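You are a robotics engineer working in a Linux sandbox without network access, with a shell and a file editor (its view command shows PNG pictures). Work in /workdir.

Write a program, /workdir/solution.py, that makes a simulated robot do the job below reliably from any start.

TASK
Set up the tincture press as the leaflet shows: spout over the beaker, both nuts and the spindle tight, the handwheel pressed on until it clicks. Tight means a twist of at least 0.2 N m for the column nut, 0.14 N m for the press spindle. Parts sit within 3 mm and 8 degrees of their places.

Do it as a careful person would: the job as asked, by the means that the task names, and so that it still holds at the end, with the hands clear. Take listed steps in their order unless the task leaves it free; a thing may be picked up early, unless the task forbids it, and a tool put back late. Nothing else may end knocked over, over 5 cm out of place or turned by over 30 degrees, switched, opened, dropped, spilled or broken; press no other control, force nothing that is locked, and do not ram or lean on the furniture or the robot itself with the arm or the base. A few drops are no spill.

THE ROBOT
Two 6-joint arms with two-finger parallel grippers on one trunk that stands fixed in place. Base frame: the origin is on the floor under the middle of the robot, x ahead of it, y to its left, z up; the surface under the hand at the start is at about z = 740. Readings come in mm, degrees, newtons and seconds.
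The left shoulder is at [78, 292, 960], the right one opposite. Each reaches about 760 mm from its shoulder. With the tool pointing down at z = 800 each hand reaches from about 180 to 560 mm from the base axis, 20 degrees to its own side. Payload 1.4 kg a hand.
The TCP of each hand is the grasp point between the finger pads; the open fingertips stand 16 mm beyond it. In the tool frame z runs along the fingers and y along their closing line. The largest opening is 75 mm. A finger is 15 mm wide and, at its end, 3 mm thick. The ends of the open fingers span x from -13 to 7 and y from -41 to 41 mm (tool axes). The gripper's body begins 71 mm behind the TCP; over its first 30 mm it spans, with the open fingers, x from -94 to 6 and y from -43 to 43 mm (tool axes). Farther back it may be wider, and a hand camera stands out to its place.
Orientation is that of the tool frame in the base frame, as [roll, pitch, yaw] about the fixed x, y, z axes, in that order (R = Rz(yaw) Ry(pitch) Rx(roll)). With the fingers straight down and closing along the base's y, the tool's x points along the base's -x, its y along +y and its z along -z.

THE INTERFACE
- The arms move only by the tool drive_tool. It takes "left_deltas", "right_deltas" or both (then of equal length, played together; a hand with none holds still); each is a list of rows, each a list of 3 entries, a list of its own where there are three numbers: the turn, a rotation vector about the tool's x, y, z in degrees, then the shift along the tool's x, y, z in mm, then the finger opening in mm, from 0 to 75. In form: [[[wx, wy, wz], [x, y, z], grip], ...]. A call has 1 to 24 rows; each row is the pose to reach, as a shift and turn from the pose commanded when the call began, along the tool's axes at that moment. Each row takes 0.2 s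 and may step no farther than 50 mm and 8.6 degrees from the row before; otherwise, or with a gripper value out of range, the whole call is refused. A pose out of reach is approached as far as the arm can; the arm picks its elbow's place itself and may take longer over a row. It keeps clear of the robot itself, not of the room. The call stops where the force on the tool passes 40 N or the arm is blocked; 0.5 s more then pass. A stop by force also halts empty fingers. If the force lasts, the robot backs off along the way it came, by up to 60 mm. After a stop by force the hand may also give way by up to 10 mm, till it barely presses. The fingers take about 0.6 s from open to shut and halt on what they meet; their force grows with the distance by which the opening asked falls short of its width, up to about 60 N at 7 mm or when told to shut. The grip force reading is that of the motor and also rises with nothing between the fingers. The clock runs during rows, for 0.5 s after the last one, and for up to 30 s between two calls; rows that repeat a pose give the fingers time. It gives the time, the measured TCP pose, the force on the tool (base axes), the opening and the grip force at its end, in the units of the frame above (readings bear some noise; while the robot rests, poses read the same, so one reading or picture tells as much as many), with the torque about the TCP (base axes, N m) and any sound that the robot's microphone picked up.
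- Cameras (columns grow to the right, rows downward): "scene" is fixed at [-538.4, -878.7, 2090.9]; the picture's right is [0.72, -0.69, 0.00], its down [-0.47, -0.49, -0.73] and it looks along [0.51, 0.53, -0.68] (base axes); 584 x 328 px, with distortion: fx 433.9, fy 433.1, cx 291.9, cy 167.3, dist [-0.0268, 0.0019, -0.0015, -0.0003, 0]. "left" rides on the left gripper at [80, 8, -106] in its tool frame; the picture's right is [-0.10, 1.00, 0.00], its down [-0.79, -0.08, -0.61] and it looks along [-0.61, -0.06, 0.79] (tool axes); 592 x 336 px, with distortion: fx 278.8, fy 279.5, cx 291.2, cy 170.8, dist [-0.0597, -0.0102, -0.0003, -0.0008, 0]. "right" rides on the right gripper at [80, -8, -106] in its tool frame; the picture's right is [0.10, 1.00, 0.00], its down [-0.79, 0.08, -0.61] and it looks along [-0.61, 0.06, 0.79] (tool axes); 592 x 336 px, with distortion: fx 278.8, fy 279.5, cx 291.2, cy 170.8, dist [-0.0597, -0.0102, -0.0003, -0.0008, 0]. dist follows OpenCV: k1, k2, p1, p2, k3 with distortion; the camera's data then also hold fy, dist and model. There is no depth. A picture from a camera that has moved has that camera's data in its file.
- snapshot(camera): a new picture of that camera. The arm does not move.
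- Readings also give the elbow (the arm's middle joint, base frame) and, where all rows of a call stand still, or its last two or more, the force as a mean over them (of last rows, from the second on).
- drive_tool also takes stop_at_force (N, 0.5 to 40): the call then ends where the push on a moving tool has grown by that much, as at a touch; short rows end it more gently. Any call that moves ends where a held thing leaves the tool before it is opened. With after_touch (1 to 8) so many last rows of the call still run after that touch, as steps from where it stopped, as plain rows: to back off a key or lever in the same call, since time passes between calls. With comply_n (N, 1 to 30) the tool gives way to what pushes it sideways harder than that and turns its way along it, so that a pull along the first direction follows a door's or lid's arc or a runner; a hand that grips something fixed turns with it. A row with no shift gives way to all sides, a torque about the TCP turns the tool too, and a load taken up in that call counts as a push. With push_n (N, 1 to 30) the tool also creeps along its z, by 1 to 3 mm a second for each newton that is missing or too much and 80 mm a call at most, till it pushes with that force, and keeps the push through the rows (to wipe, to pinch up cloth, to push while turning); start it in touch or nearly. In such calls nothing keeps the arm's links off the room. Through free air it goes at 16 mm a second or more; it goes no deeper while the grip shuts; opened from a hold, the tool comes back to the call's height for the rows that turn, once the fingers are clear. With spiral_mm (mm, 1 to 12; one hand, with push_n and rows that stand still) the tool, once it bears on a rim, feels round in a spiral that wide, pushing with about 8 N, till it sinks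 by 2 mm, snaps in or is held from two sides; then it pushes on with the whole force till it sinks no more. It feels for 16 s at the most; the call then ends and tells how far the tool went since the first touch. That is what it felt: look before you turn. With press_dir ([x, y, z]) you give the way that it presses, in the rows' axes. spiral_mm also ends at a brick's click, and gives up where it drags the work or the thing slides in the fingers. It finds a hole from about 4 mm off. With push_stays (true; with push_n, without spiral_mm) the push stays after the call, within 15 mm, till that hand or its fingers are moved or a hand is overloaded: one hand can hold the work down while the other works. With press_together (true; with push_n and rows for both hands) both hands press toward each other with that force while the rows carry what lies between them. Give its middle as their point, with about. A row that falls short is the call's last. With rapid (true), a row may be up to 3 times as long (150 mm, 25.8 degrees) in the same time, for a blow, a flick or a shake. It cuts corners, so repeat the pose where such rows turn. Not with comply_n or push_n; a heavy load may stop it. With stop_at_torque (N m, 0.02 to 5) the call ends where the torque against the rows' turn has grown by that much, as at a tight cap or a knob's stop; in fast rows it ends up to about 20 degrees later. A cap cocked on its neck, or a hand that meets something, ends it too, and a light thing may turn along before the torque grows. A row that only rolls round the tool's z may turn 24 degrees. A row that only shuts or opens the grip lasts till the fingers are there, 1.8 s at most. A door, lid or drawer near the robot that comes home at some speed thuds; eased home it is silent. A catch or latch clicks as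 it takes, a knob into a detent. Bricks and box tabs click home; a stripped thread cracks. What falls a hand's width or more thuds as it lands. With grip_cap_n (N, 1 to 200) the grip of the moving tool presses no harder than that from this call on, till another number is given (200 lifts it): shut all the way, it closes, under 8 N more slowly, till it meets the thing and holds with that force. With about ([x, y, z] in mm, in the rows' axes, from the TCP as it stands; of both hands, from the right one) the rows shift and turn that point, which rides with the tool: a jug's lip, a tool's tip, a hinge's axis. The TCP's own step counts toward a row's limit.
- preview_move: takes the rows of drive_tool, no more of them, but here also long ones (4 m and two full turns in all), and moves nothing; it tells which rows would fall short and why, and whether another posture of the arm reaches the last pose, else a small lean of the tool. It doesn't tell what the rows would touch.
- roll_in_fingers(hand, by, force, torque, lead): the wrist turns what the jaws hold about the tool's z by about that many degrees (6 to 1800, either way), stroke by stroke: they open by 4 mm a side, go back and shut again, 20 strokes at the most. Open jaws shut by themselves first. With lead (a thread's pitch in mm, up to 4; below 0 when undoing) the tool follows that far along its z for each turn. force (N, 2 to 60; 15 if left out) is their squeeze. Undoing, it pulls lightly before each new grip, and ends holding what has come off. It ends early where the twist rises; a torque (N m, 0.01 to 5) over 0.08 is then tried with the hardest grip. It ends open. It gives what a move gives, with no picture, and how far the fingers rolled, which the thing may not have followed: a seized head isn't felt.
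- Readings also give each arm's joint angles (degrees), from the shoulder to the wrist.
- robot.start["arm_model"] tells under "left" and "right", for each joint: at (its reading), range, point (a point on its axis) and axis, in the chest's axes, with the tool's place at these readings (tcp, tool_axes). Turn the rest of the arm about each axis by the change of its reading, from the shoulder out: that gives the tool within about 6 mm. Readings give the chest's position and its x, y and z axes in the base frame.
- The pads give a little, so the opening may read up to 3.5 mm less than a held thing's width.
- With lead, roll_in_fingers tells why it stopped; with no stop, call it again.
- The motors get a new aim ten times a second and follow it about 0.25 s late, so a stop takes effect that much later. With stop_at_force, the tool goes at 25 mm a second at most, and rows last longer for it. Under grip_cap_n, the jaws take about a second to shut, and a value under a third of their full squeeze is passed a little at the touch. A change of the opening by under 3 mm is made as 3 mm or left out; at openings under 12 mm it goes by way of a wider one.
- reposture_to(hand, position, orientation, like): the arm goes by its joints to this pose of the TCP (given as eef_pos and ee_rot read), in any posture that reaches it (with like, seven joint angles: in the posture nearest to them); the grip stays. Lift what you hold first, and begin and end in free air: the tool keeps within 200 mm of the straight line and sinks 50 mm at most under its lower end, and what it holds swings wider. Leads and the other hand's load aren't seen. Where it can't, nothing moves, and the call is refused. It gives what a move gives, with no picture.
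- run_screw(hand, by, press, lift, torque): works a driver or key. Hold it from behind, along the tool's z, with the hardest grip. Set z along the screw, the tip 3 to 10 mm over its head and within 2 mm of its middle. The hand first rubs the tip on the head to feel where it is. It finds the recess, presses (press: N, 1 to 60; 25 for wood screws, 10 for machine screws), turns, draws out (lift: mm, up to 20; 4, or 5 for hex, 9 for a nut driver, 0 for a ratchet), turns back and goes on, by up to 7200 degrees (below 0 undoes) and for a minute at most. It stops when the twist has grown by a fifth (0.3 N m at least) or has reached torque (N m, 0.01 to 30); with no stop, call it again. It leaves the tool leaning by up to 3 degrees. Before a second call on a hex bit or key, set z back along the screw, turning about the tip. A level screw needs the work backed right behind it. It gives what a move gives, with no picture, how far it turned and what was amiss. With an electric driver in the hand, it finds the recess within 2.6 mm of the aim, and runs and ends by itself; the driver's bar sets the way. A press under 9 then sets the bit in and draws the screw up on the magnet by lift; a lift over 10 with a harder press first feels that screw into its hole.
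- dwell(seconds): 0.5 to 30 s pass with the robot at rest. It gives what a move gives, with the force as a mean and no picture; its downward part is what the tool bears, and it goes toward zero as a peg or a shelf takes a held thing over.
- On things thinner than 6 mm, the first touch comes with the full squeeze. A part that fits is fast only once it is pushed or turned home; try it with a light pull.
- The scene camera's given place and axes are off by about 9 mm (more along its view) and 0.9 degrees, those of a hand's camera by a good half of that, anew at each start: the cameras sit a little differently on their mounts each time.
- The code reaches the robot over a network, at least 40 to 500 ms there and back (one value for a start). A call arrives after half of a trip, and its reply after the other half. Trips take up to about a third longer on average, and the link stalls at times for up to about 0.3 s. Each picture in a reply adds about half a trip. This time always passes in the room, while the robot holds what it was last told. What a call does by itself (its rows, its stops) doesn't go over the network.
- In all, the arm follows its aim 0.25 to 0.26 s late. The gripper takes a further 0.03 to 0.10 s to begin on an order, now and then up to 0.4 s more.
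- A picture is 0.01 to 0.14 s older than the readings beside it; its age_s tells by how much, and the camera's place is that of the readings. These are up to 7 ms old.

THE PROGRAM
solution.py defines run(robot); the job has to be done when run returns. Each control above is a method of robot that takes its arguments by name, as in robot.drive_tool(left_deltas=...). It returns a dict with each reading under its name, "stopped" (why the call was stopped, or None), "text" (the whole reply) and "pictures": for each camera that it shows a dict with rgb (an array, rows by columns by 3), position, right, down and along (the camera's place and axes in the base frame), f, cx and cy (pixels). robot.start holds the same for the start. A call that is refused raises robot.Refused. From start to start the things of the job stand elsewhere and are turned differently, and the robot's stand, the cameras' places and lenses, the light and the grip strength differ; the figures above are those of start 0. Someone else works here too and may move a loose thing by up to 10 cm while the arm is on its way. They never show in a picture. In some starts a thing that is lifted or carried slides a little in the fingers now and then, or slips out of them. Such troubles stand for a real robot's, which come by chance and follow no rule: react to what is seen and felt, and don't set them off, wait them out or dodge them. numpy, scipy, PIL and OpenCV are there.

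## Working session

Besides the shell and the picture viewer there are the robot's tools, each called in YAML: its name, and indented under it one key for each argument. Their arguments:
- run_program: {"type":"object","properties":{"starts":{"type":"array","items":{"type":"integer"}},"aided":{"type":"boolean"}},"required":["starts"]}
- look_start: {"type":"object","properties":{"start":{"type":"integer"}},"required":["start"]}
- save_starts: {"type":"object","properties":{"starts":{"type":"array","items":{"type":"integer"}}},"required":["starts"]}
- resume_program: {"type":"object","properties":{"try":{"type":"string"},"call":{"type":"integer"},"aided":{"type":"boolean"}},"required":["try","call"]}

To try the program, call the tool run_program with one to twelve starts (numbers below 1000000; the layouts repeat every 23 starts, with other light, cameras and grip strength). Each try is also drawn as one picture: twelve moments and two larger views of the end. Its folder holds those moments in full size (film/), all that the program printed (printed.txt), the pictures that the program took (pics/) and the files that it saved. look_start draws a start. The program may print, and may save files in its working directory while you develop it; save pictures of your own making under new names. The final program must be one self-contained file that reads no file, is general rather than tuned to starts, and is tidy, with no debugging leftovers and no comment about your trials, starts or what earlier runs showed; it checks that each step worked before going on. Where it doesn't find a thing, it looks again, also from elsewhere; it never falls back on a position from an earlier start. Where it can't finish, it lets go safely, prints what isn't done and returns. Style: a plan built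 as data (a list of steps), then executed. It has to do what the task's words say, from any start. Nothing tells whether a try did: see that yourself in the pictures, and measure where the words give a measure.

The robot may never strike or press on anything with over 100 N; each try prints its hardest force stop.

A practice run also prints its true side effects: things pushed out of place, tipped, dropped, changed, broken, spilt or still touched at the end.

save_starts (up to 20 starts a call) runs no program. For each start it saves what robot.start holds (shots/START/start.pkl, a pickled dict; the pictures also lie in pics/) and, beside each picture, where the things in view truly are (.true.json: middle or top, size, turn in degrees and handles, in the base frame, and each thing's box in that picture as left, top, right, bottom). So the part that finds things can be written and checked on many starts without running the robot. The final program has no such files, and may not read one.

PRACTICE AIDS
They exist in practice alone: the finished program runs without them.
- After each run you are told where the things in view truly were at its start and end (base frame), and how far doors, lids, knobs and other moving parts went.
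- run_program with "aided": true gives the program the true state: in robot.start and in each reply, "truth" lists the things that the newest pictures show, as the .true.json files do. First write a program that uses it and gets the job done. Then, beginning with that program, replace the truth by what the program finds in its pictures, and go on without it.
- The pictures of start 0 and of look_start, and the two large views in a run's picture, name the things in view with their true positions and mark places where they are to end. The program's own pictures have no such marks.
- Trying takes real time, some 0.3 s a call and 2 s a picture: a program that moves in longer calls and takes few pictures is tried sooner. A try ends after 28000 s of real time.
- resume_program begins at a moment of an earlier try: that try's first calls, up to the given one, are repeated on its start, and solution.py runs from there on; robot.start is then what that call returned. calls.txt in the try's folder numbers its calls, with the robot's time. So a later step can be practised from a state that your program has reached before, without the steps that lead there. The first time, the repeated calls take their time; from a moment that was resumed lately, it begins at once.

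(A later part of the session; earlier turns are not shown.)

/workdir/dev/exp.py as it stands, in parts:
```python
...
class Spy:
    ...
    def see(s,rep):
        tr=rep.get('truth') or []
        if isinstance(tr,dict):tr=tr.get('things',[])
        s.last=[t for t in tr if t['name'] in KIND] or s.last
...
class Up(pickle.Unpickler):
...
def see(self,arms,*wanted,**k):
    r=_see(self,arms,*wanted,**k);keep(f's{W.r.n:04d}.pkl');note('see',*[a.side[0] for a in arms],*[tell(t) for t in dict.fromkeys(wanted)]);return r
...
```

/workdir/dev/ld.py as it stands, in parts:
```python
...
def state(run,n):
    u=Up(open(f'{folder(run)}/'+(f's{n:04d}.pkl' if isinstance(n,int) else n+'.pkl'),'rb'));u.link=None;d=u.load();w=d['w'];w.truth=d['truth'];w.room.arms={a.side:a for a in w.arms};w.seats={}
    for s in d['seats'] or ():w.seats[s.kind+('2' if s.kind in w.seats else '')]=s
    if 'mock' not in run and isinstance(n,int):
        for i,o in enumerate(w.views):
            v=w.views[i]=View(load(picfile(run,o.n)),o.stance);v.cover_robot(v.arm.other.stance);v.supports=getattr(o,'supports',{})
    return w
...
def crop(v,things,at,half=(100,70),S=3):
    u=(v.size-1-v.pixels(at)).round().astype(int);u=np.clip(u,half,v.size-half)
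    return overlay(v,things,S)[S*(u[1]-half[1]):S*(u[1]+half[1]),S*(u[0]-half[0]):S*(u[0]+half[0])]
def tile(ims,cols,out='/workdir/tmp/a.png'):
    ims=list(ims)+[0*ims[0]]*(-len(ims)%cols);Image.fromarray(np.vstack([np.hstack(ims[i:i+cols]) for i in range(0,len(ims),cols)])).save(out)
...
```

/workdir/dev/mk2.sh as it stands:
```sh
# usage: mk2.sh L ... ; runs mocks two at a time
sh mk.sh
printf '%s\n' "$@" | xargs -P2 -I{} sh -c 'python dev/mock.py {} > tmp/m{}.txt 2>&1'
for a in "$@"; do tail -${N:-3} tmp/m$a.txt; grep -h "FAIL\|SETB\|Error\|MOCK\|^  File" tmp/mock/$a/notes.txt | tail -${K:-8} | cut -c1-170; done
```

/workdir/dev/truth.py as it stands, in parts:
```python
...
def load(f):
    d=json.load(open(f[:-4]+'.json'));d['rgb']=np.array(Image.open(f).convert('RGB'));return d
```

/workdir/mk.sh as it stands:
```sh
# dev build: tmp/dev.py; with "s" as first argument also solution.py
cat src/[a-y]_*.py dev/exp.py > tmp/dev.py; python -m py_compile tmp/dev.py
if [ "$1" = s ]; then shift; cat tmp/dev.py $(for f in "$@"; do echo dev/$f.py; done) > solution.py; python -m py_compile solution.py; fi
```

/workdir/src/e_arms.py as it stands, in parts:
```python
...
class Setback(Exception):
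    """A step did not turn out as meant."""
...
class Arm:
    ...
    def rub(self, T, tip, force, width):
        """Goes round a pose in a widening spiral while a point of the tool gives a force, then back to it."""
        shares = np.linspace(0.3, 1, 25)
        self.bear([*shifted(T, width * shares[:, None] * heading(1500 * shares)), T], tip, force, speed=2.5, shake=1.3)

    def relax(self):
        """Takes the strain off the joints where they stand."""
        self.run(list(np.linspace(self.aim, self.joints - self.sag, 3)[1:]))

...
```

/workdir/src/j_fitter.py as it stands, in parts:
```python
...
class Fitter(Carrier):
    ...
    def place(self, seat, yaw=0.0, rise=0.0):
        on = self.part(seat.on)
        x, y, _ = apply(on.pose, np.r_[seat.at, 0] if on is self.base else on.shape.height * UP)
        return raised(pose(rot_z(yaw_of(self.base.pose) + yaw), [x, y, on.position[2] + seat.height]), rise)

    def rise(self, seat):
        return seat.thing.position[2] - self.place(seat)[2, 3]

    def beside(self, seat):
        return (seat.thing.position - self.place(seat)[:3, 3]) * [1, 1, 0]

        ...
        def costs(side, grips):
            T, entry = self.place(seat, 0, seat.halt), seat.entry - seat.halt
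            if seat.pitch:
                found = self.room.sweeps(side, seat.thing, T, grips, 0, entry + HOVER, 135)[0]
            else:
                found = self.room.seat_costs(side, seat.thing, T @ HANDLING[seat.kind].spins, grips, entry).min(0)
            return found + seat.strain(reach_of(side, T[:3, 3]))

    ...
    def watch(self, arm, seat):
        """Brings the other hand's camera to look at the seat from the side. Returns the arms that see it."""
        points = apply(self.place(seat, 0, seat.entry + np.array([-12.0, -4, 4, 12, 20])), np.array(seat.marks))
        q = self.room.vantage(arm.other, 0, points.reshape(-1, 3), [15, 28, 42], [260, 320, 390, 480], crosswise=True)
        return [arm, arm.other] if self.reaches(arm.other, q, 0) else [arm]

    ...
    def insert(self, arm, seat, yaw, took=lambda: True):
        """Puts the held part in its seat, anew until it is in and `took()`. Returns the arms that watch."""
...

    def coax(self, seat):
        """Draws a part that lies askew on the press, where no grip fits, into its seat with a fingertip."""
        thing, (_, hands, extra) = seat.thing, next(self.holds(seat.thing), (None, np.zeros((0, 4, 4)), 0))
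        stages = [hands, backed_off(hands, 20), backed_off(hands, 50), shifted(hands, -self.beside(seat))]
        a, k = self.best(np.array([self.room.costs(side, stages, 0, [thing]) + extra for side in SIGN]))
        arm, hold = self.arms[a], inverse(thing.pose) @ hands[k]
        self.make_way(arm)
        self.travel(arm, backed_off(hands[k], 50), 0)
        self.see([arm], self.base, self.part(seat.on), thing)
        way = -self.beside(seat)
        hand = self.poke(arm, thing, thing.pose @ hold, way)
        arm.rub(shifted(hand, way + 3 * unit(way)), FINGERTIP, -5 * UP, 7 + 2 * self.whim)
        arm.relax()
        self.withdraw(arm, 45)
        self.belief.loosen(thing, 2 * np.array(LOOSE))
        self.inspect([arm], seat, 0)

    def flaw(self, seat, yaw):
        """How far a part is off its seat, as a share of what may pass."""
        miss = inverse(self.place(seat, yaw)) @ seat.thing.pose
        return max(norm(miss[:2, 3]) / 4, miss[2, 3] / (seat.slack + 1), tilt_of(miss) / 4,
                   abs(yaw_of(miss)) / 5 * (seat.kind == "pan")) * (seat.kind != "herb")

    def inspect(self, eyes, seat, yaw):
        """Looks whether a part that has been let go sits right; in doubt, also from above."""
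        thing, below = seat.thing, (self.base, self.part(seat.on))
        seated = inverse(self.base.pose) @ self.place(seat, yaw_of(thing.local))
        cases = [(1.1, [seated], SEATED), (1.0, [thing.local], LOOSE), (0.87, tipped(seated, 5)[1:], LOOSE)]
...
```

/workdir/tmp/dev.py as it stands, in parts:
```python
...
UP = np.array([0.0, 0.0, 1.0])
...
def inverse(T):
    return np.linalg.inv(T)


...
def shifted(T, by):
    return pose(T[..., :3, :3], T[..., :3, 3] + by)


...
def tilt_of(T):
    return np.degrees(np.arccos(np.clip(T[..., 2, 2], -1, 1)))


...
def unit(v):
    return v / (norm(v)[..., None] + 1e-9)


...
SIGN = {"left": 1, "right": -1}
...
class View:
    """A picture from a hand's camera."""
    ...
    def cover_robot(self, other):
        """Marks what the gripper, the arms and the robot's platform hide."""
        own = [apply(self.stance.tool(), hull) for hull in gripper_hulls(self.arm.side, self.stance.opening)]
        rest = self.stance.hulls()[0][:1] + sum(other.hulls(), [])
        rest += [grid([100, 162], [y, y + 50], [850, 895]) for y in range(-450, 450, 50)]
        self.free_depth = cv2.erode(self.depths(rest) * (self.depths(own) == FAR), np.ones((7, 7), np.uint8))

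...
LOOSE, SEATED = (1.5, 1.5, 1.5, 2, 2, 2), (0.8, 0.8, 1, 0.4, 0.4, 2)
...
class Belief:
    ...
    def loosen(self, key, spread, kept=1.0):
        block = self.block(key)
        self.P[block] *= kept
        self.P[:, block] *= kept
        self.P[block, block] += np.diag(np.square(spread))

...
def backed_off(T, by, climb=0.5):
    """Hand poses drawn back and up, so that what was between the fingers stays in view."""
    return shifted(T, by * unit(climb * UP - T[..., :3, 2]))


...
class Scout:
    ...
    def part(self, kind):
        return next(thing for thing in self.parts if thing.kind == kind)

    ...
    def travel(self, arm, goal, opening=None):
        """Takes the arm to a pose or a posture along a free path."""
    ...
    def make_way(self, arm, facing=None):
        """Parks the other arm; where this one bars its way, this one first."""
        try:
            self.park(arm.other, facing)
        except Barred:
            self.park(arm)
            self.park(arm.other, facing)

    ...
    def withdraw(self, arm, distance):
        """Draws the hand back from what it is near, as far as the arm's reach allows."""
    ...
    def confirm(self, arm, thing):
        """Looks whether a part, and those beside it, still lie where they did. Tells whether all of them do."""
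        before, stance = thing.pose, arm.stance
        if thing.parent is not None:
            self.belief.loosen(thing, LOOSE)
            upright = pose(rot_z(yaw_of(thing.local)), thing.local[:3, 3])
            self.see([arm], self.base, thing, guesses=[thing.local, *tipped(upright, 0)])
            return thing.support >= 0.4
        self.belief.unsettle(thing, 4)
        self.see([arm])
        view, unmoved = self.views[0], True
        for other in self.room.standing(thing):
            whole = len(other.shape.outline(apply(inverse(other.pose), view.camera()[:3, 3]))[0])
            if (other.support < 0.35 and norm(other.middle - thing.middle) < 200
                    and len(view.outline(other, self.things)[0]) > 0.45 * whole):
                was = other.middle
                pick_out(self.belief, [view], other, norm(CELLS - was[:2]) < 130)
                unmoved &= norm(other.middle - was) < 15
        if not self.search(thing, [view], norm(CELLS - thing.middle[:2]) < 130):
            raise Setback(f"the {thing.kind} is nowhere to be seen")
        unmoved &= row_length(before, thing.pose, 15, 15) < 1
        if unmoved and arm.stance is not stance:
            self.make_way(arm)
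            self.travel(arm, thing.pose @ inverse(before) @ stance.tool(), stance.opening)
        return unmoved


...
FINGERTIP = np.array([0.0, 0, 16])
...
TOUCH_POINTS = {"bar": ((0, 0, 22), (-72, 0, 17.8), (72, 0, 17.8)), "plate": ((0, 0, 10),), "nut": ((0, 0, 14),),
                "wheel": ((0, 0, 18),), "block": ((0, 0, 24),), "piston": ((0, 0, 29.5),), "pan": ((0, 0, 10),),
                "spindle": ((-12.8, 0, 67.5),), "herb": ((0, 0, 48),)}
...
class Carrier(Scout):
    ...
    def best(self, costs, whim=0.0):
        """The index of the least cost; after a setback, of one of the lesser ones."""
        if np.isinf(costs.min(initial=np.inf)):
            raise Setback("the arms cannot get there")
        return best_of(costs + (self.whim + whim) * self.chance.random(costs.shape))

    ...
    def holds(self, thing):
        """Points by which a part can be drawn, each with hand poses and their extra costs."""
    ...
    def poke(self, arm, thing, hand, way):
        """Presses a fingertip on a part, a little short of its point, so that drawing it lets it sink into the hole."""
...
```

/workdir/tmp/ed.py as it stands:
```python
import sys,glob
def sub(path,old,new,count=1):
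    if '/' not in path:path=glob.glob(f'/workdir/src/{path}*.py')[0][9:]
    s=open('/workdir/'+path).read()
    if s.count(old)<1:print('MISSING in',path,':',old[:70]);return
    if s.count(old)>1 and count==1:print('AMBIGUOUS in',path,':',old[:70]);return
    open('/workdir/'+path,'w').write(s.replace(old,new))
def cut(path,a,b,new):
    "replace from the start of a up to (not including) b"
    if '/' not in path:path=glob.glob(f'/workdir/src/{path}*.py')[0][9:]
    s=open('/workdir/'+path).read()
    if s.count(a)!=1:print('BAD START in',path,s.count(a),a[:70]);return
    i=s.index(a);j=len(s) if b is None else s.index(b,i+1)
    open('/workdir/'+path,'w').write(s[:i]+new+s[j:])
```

```bash
cd /workdir; cat > tmp/t86.py <<'E'
import sys;sys.path.insert(0,'/workdir/dev')
from ld import *
ims=[]
for n,f in ((169,197),(175,204),(179,208),(186,216)):
    w=state.__wrapped__('032_start75',n) if hasattr(state,'__wrapped__') else None
    u=Up(open(f'/workdir/runs/032_start75/s{n:04d}.pkl','rb'));u.link=None;d=u.load();w=d['w']
    o=w.views[0];v=View(load(f'/workdir/runs/032_start75/pics/{f}_right.png'),o.stance);v.cover_robot(v.arm.other.stance)
    p=w.part('plate');ims.append(crop(v,w.things,p.middle,(90,70),4))
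    print(n,[ (t['name'],t['centre'],t['tilt']) for t in d['truth'] if t['name'] in('drain plate','drip pan')])
tile(ims,2)
E
python tmp/t86.py
```

```text
169 [('drip pan', [465.0, -224.0, 813.0], 0), ('drain plate', [469.0, -227.0, 815.0], 12)]
175 [('drip pan', [465.0, -224.0, 813.0], 0), ('drain plate', [469.0, -227.0, 815.0], 12)]
179 [('drip pan', [465.0, -224.0, 813.0], 0), ('drain plate', [469.0, -227.0, 815.0], 12)]
186 [('drip pan', [466.0, -224.0, 813.0], 0), ('drain plate', [473.0, -227.0, 815.0], 13)]
```

View /workdir/tmp/a.png

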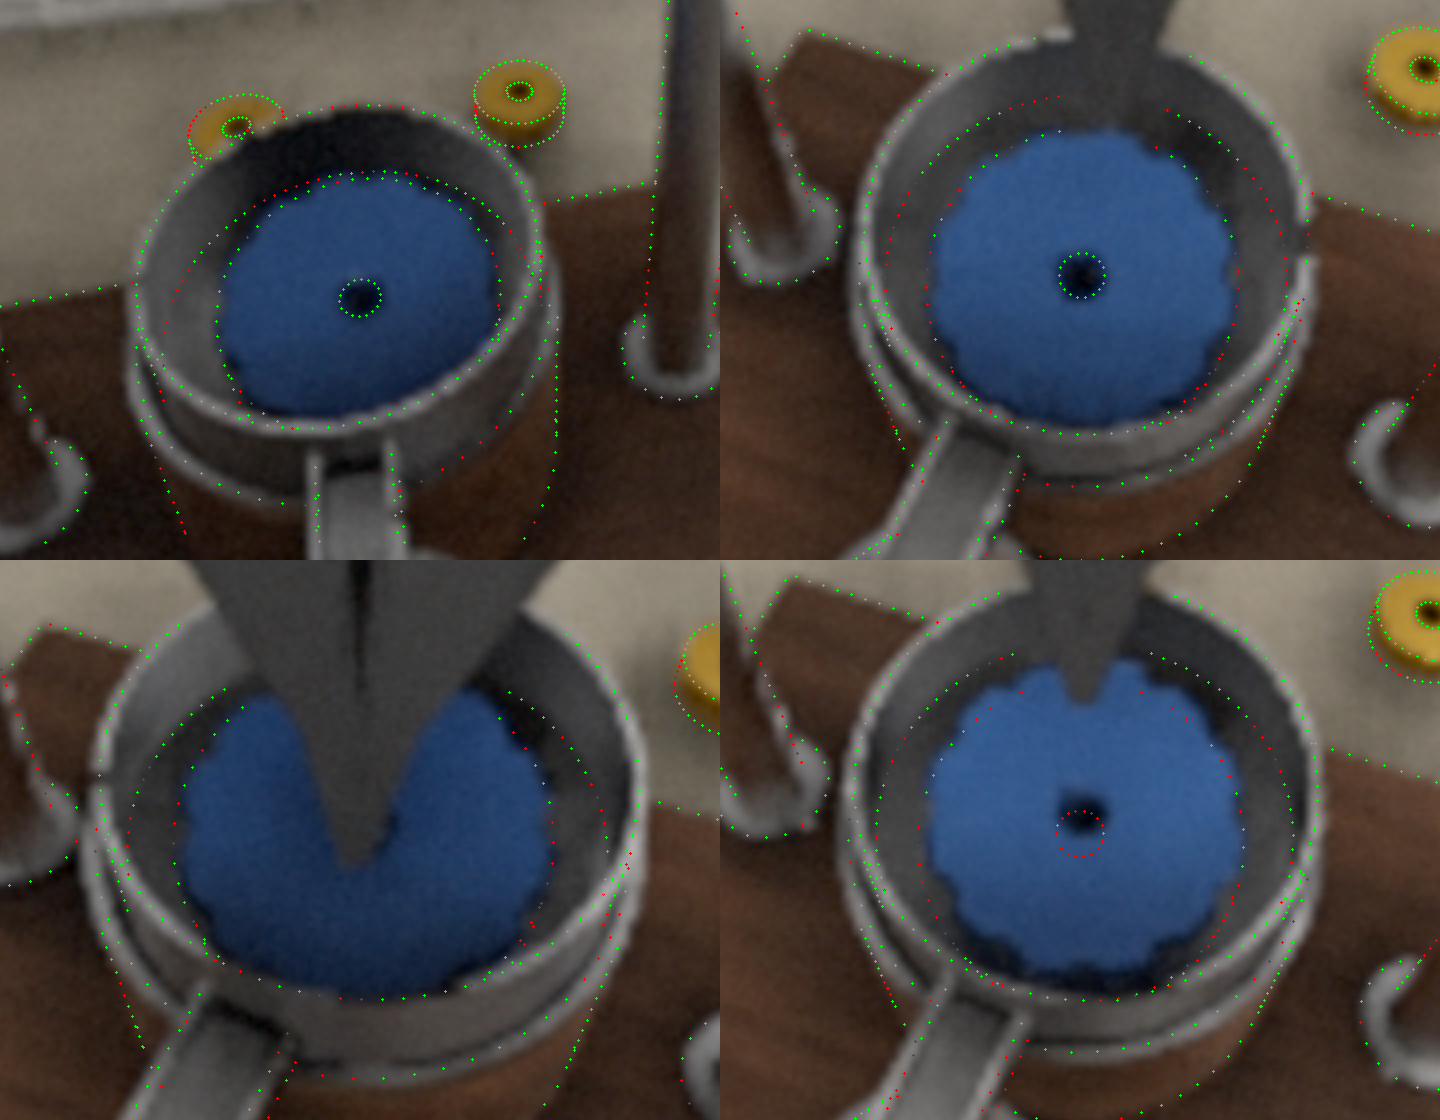

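```bash
cd /workdir; cat > tmp/e33.py <<'E'
from ed import *
cut('j_','''    def coax(self, seat):''','''    def flaw(self''','''    def coax(self, seat):
        """Draws a part that lies askew on the press, where no grip fits, into its seat with a fingertip."""
        thing, below = seat.thing, (self.base, self.part(seat.on))
        if seat.kind not in TOUCH_POINTS:
            raise Setback(f"no grip fits on the {seat.kind}")
        _, hands, extra = next(self.holds(thing))
        stages = [hands, backed_off(hands, 20), backed_off(hands, 50), shifted(hands, -self.beside(seat))]
        extra = extra + 2 * (tilt_of(hands) > 170)  # a corner of the fingertip catches better than its flat end
        a, k = self.best(np.array([self.room.costs(side, stages, 0, [thing]) + extra for side in SIGN]))
        arm, hold = self.arms[a], inverse(thing.pose) @ hands[k]
        self.make_way(arm)
        self.travel(arm, backed_off(hands[k], 50), 0)
        eyes = self.watch(arm, seat)
        self.see(eyes, *below, thing)
        way = -self.beside(seat)
        hand = shifted(self.poke(arm, thing, thing.pose @ hold, way), way)
        for force in (1, 2, 3, 4):
            arm.rub(hand, FINGERTIP, force * unit(way) - 4 * UP, 5)
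            self.belief.loosen(thing, 2 * np.array(LOOSE))
            self.see(eyes, *below, thing)
            if self.rise(seat) < seat.slack / 2 or self.beside(seat) @ way > 0:
                break
        arm.relax()
        self.withdraw(arm, 45)
        self.inspect(eyes, seat, 0)

''')
E
cd tmp && python e33.py; cd ..; sh mk.sh s x14; awk 'length>120' src/*.py
```

```text
(no output)
```

resume_program:
  try: "029_start75"
  call: 165
  aided: true

```text
start 75: the program ran to its end; ended at 382 s after 37 calls; force stops 0; side effects: none; picture: runs/033_start75/film.png
truly, at the start (base frame, mm): press base middle [456.0, -224.0, 842.0], turned -92.0 degrees; small beaker middle [319.0, -277.0, 760.0], turned 102.0 degrees; drip pan middle [288.0, -17.0, 751.0], turned -2.0 degrees; drain plate middle [390.0, -24.0, 745.0], turned 71.0 degrees; press basket middle [311.0, -125.0, 775.0], turned -125.0 degrees; herb bundle middle [431.0, 301.0, 764.0], turned -116.0 degrees; press piston middle [484.0, 94.0, 755.0], turned 105.0 degrees; pressure block middle [230.0, -182.0, 752.0], turned 180.0 degrees; crossbar middle [643.0, -544.0, 751.0], turned 157.0 degrees; column nut middle [589.0, -201.0, 747.0], turned -50.0 degrees; column nut middle [581.0, -285.0, 747.0], turned 37.0 degrees; press spindle middle [288.0, -357.0, 751.0], turned -139.0 degrees; handwheel middle [334.0, -458.0, 749.0], turned 54.0 degrees; screw rest middle [438.0, -550.0, 757.0], turned -90.0 degrees; leaflet middle [762.0, -191.0, 873.0], turned -94.0 degrees
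truly, at the end (base frame, mm): press base middle [456.0, -224.0, 842.0], turned -92.0 degrees; small beaker middle [410.0, -223.0, 780.0], turned 32.0 degrees; drip pan middle [466.0, -224.0, 813.0], turned -96.0 degrees; drain plate middle [478.0, -225.0, 810.0], turned 47.0 degrees; press basket middle [311.0, -125.0, 775.0], turned -125.0 degrees; herb bundle middle [431.0, 301.0, 764.0], turned -116.0 degrees; press piston middle [484.0, 94.0, 755.0], turned 105.0 degrees; pressure block middle [230.0, -182.0, 752.0], turned 180.0 degrees; crossbar middle [643.0, -544.0, 751.0], turned 157.0 degrees; column nut middle [589.0, -201.0, 747.0], turned -50.0 degrees; column nut middle [581.0, -285.0, 747.0], turned 37.0 degrees; press spindle middle [288.0, -357.0, 751.0], turned -139.0 degrees; handwheel middle [334.0, -458.0, 749.0], turned 54.0 degrees; leaflet middle [762.0, -191.0, 873.0], turned -94.0 degrees; screw rest middle [438.0, -550.0, 757.0], turned -90.0 degrees
True
```

```bash
cd /workdir; cp old/solution_029.py solution.py; cut -c1-200 runs/033_start75/notes.txt | sed 's/base s.*pan s/pan s/' | tail -32
```

```text
 165    0 # regain l aim [ 42.9  30.6  79.2  40.9  53.9 -45. ] dev [-64.2 -43.6  23.9  39.4  33.9  46.2] F [0.3, 1.1, 0.3] [-0.03, 0.0, -0.02]
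 166  307 # regain r aim [ 8.9 25.6 97.2 37.9 88.6 12.5] dev [-29.2 -41.    7.3  38.9  -1.8 -11.4] F [3.4, 0.4, 1.6] [-0.07, -0.03, -0.04]
 167  308 examine [ 464.1 -231.8  815. ] 230 base pan plate
 169  310  see r pan s0.78 e[-7 -7  0] z73 t0/0 y-1 plate s0.84 e[-8 -7 -1] z75 t7/12
 170  310 see r pan s0.82 e[-7 -7  1] z73 t0/0 y-1
 170  310 examine [ 460.8 -233.7  818.5] 210 base pan
 172  312  see r pan s0.76 e[-7 -7  1] z73 t0/0 y1
 172  312 SETBACK the plate sits askew ['inspect']
 172  312 STEP 4 lay the drain plate on the pan's pin
 172  312  coax plate
 177  326   see r l pan s0.76 e[-7 -7  1] z73 t0/0 y-2 plate s0.86 e[-8 -7  0] z75 t10/12
 177  326   poke R plate [ 462. -234.  838.]p16 [ 7.6  2.2 -0. ]
 179  331    see r plate s0.67 e[-8 -7  0] z75 t10/12
 181  335    see r plate s0.60 e[-8 -7  0] z75 t10/12
 182  336   > poke pitch15
 186  346   see r l pan s0.75 e[-7 -7  1] z73 t0/0 y-1 plate s0.47 e[-20  -9   5] z70 t3/0
 190  356   see r l pan s0.81 e[-8 -7  1] z73 t0/0 y-1 plate s0.47 e[-17  -8   7] z70 t8/0
 194  367   see r l pan s0.84 e[-8 -7  1] z73 t0/0 y-1 plate s0.47 e[-14  -7   4] z70 t7/0
 198  378   see r l pan s0.66 e[-8 -7  1] z73 t0/0 y-0 plate s0.65 e[-8 -7 -1] z70 t3/0
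 202  382   see l r pan s0.65 e[-8 -7  1] z73 t0/0 y1
 202  382  > coax rel[ 0.2  0.7 -1.4] tilt0.3 yaw90 plate s0.92 e[-8 -7 -1] z70 t0/0
 202  382 > stack rel[ 0.2  0.7 -1.4] tilt0.3 yaw90 plate s0.92 e[-8 -7 -1] z70 t0/0
 202  382 DONE 4 plate
```

```bash
cd /workdir; cat > tmp/e34.py <<'E'
from ed import *
sub('j_','''            self.belief.loosen(thing, 2 * np.array(LOOSE))
            self.see(eyes, *below, thing)
''','''            self.belief.loosen(thing, LOOSE)
            self.see(eyes, *below, thing, guesses=[thing.local, inverse(self.base.pose) @ self.place(seat)])
''')
E
cd tmp && python e34.py; cd ..; diff -u <(cat old/src_029/[a-y]_*.py) <(cat src/[a-y]_*.py) | grep '^[+-]' | cut -c1-130; N=1 K=4 sh dev/mk2.sh 13 19
```

```text
--- /dev/fd/63	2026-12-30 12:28:48.508767678 +0000
+++ /dev/fd/62	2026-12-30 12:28:48.508767678 +0000
+    def rub(self, T, tip, force, width):
+        """Goes round a pose in a widening spiral while a point of the tool gives a force, then back to it."""
+        shares = np.linspace(0.3, 1, 25)
+        self.bear([*shifted(T, width * shares[:, None] * heading(1500 * shares)), T], tip, force, speed=2.5, shake=1.3)
+
-            if costs.min() > 4.5 and thing.parent is None and moves < 6 and self.free_up(thing):
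+            cramped = costs.min() > 4.5 - min(3 * self.whim, 2.5) * (moves == 0)
+            if cramped and thing.parent is None and moves < 6 and self.free_up(thing):
+    play: float = 4.7  # and how far aside
+    rub: float = 0.0  # how widely it may be rubbed round on its guides to find them
+    def beside(self, seat):
+        return (seat.thing.position - self.place(seat)[:3, 3]) * [1, 1, 0]
+
+            if seat.rub and self.rise(seat) > seat.entry - 3:
+                hand = self.place(seat, yaw, seat.entry - 4) @ inverse(thing.local)
+                arm.rub(hand, thing.local[:3, 3], -2 * UP, seat.rub)
+                self.see_seat(arm, eyes, seat)
+            if norm(self.beside(seat)) > seat.play * (1 + self.whim / 3):
+                return False
+        if thing.parent is self.base and np.isinf(self.taking(thing, HANDLING[seat.kind].grips).min()):
+            return self.coax(seat)
-            if not arm.empty or norm((thing.position - self.place(seat)[:3, 3])[:2]) > 15:
+            if not arm.empty or norm(self.beside(seat)) > 15:
+    def coax(self, seat):
+        """Draws a part that lies askew on the press, where no grip fits, into its seat with a fingertip."""
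+        thing, below = seat.thing, (self.base, self.part(seat.on))
+        if seat.kind not in TOUCH_POINTS:
+            raise Setback(f"no grip fits on the {seat.kind}")
+        _, hands, extra = next(self.holds(thing))
+        stages = [hands, backed_off(hands, 20), backed_off(hands, 50), shifted(hands, -self.beside(seat))]
+        extra = extra + 2 * (tilt_of(hands) > 170)  # a corner of the fingertip catches better than its flat end
+        a, k = self.best(np.array([self.room.costs(side, stages, 0, [thing]) + extra for side in SIGN]))
+        arm, hold = self.arms[a], inverse(thing.pose) @ hands[k]
+        self.make_way(arm)
+        self.travel(arm, backed_off(hands[k], 50), 0)
+        eyes = self.watch(arm, seat)
+        self.see(eyes, *below, thing)
+        way = -self.beside(seat)
+        hand = shifted(self.poke(arm, thing, thing.pose @ hold, way), way)
+        for force in (1, 2, 3, 4):
+            arm.rub(hand, FINGERTIP, force * unit(way) - 4 * UP, 5)
+            self.belief.loosen(thing, LOOSE)
+            self.see(eyes, *below, thing, guesses=[thing.local, inverse(self.base.pose) @ self.place(seat)])
+            if self.rise(seat) < seat.slack / 2 or self.beside(seat) @ way > 0:
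+                break
+        arm.relax()
+        self.withdraw(arm, 45)
+        self.inspect(eyes, seat, 0)
+
-    plate = Seat("plate", "pan", 3, 7, slack=2.8)
+    plate = Seat("plate", "pan", 3, 7, slack=2.8, play=2.6)
-    bar = Seat("bar", "base", COLUMN_TOP, 27.5, marks=((-72, 0, 0), (72, 0, 0)), reach=380)
+    bar = Seat("bar", "base", COLUMN_TOP, 27.5, rub=6, marks=((-72, 0, 0), (72, 0, 0)), reach=380)
-    for fitter.whim in (0.0, 0.5, 1.0, 1.5, 2.0)[:5 if step.needed else 3]:
+    for fitter.whim in (0.0, 0.5, 1.0, 1.5, 2.0, 1.0, 2.0)[:7 if step.needed else 3]:
L13 t 1648 calls 775 pics 270 cpu 133 not home: [] 
L19 t 1903 calls 907 pics 312 cpu 168 not home: [] 
```

```bash
cd /workdir; cat src/[a-y]_*.py > solution.py; python -m py_compile solution.py; cp solution.py old/solution_034.py; rm -rf old/src_034; cp -r src old/src_034; awk 'length>120' solution.py | wc -l; grep -c "truth\|pickle\|open(" solution.py; python tmp/unused.py | grep -v "^shadow"; ls runs | tail -3
```

```text
0
0
unused top []
unused local edges {'eye'}
unused local edges {'eye'}
031_start58
032_start75
033_start75
```

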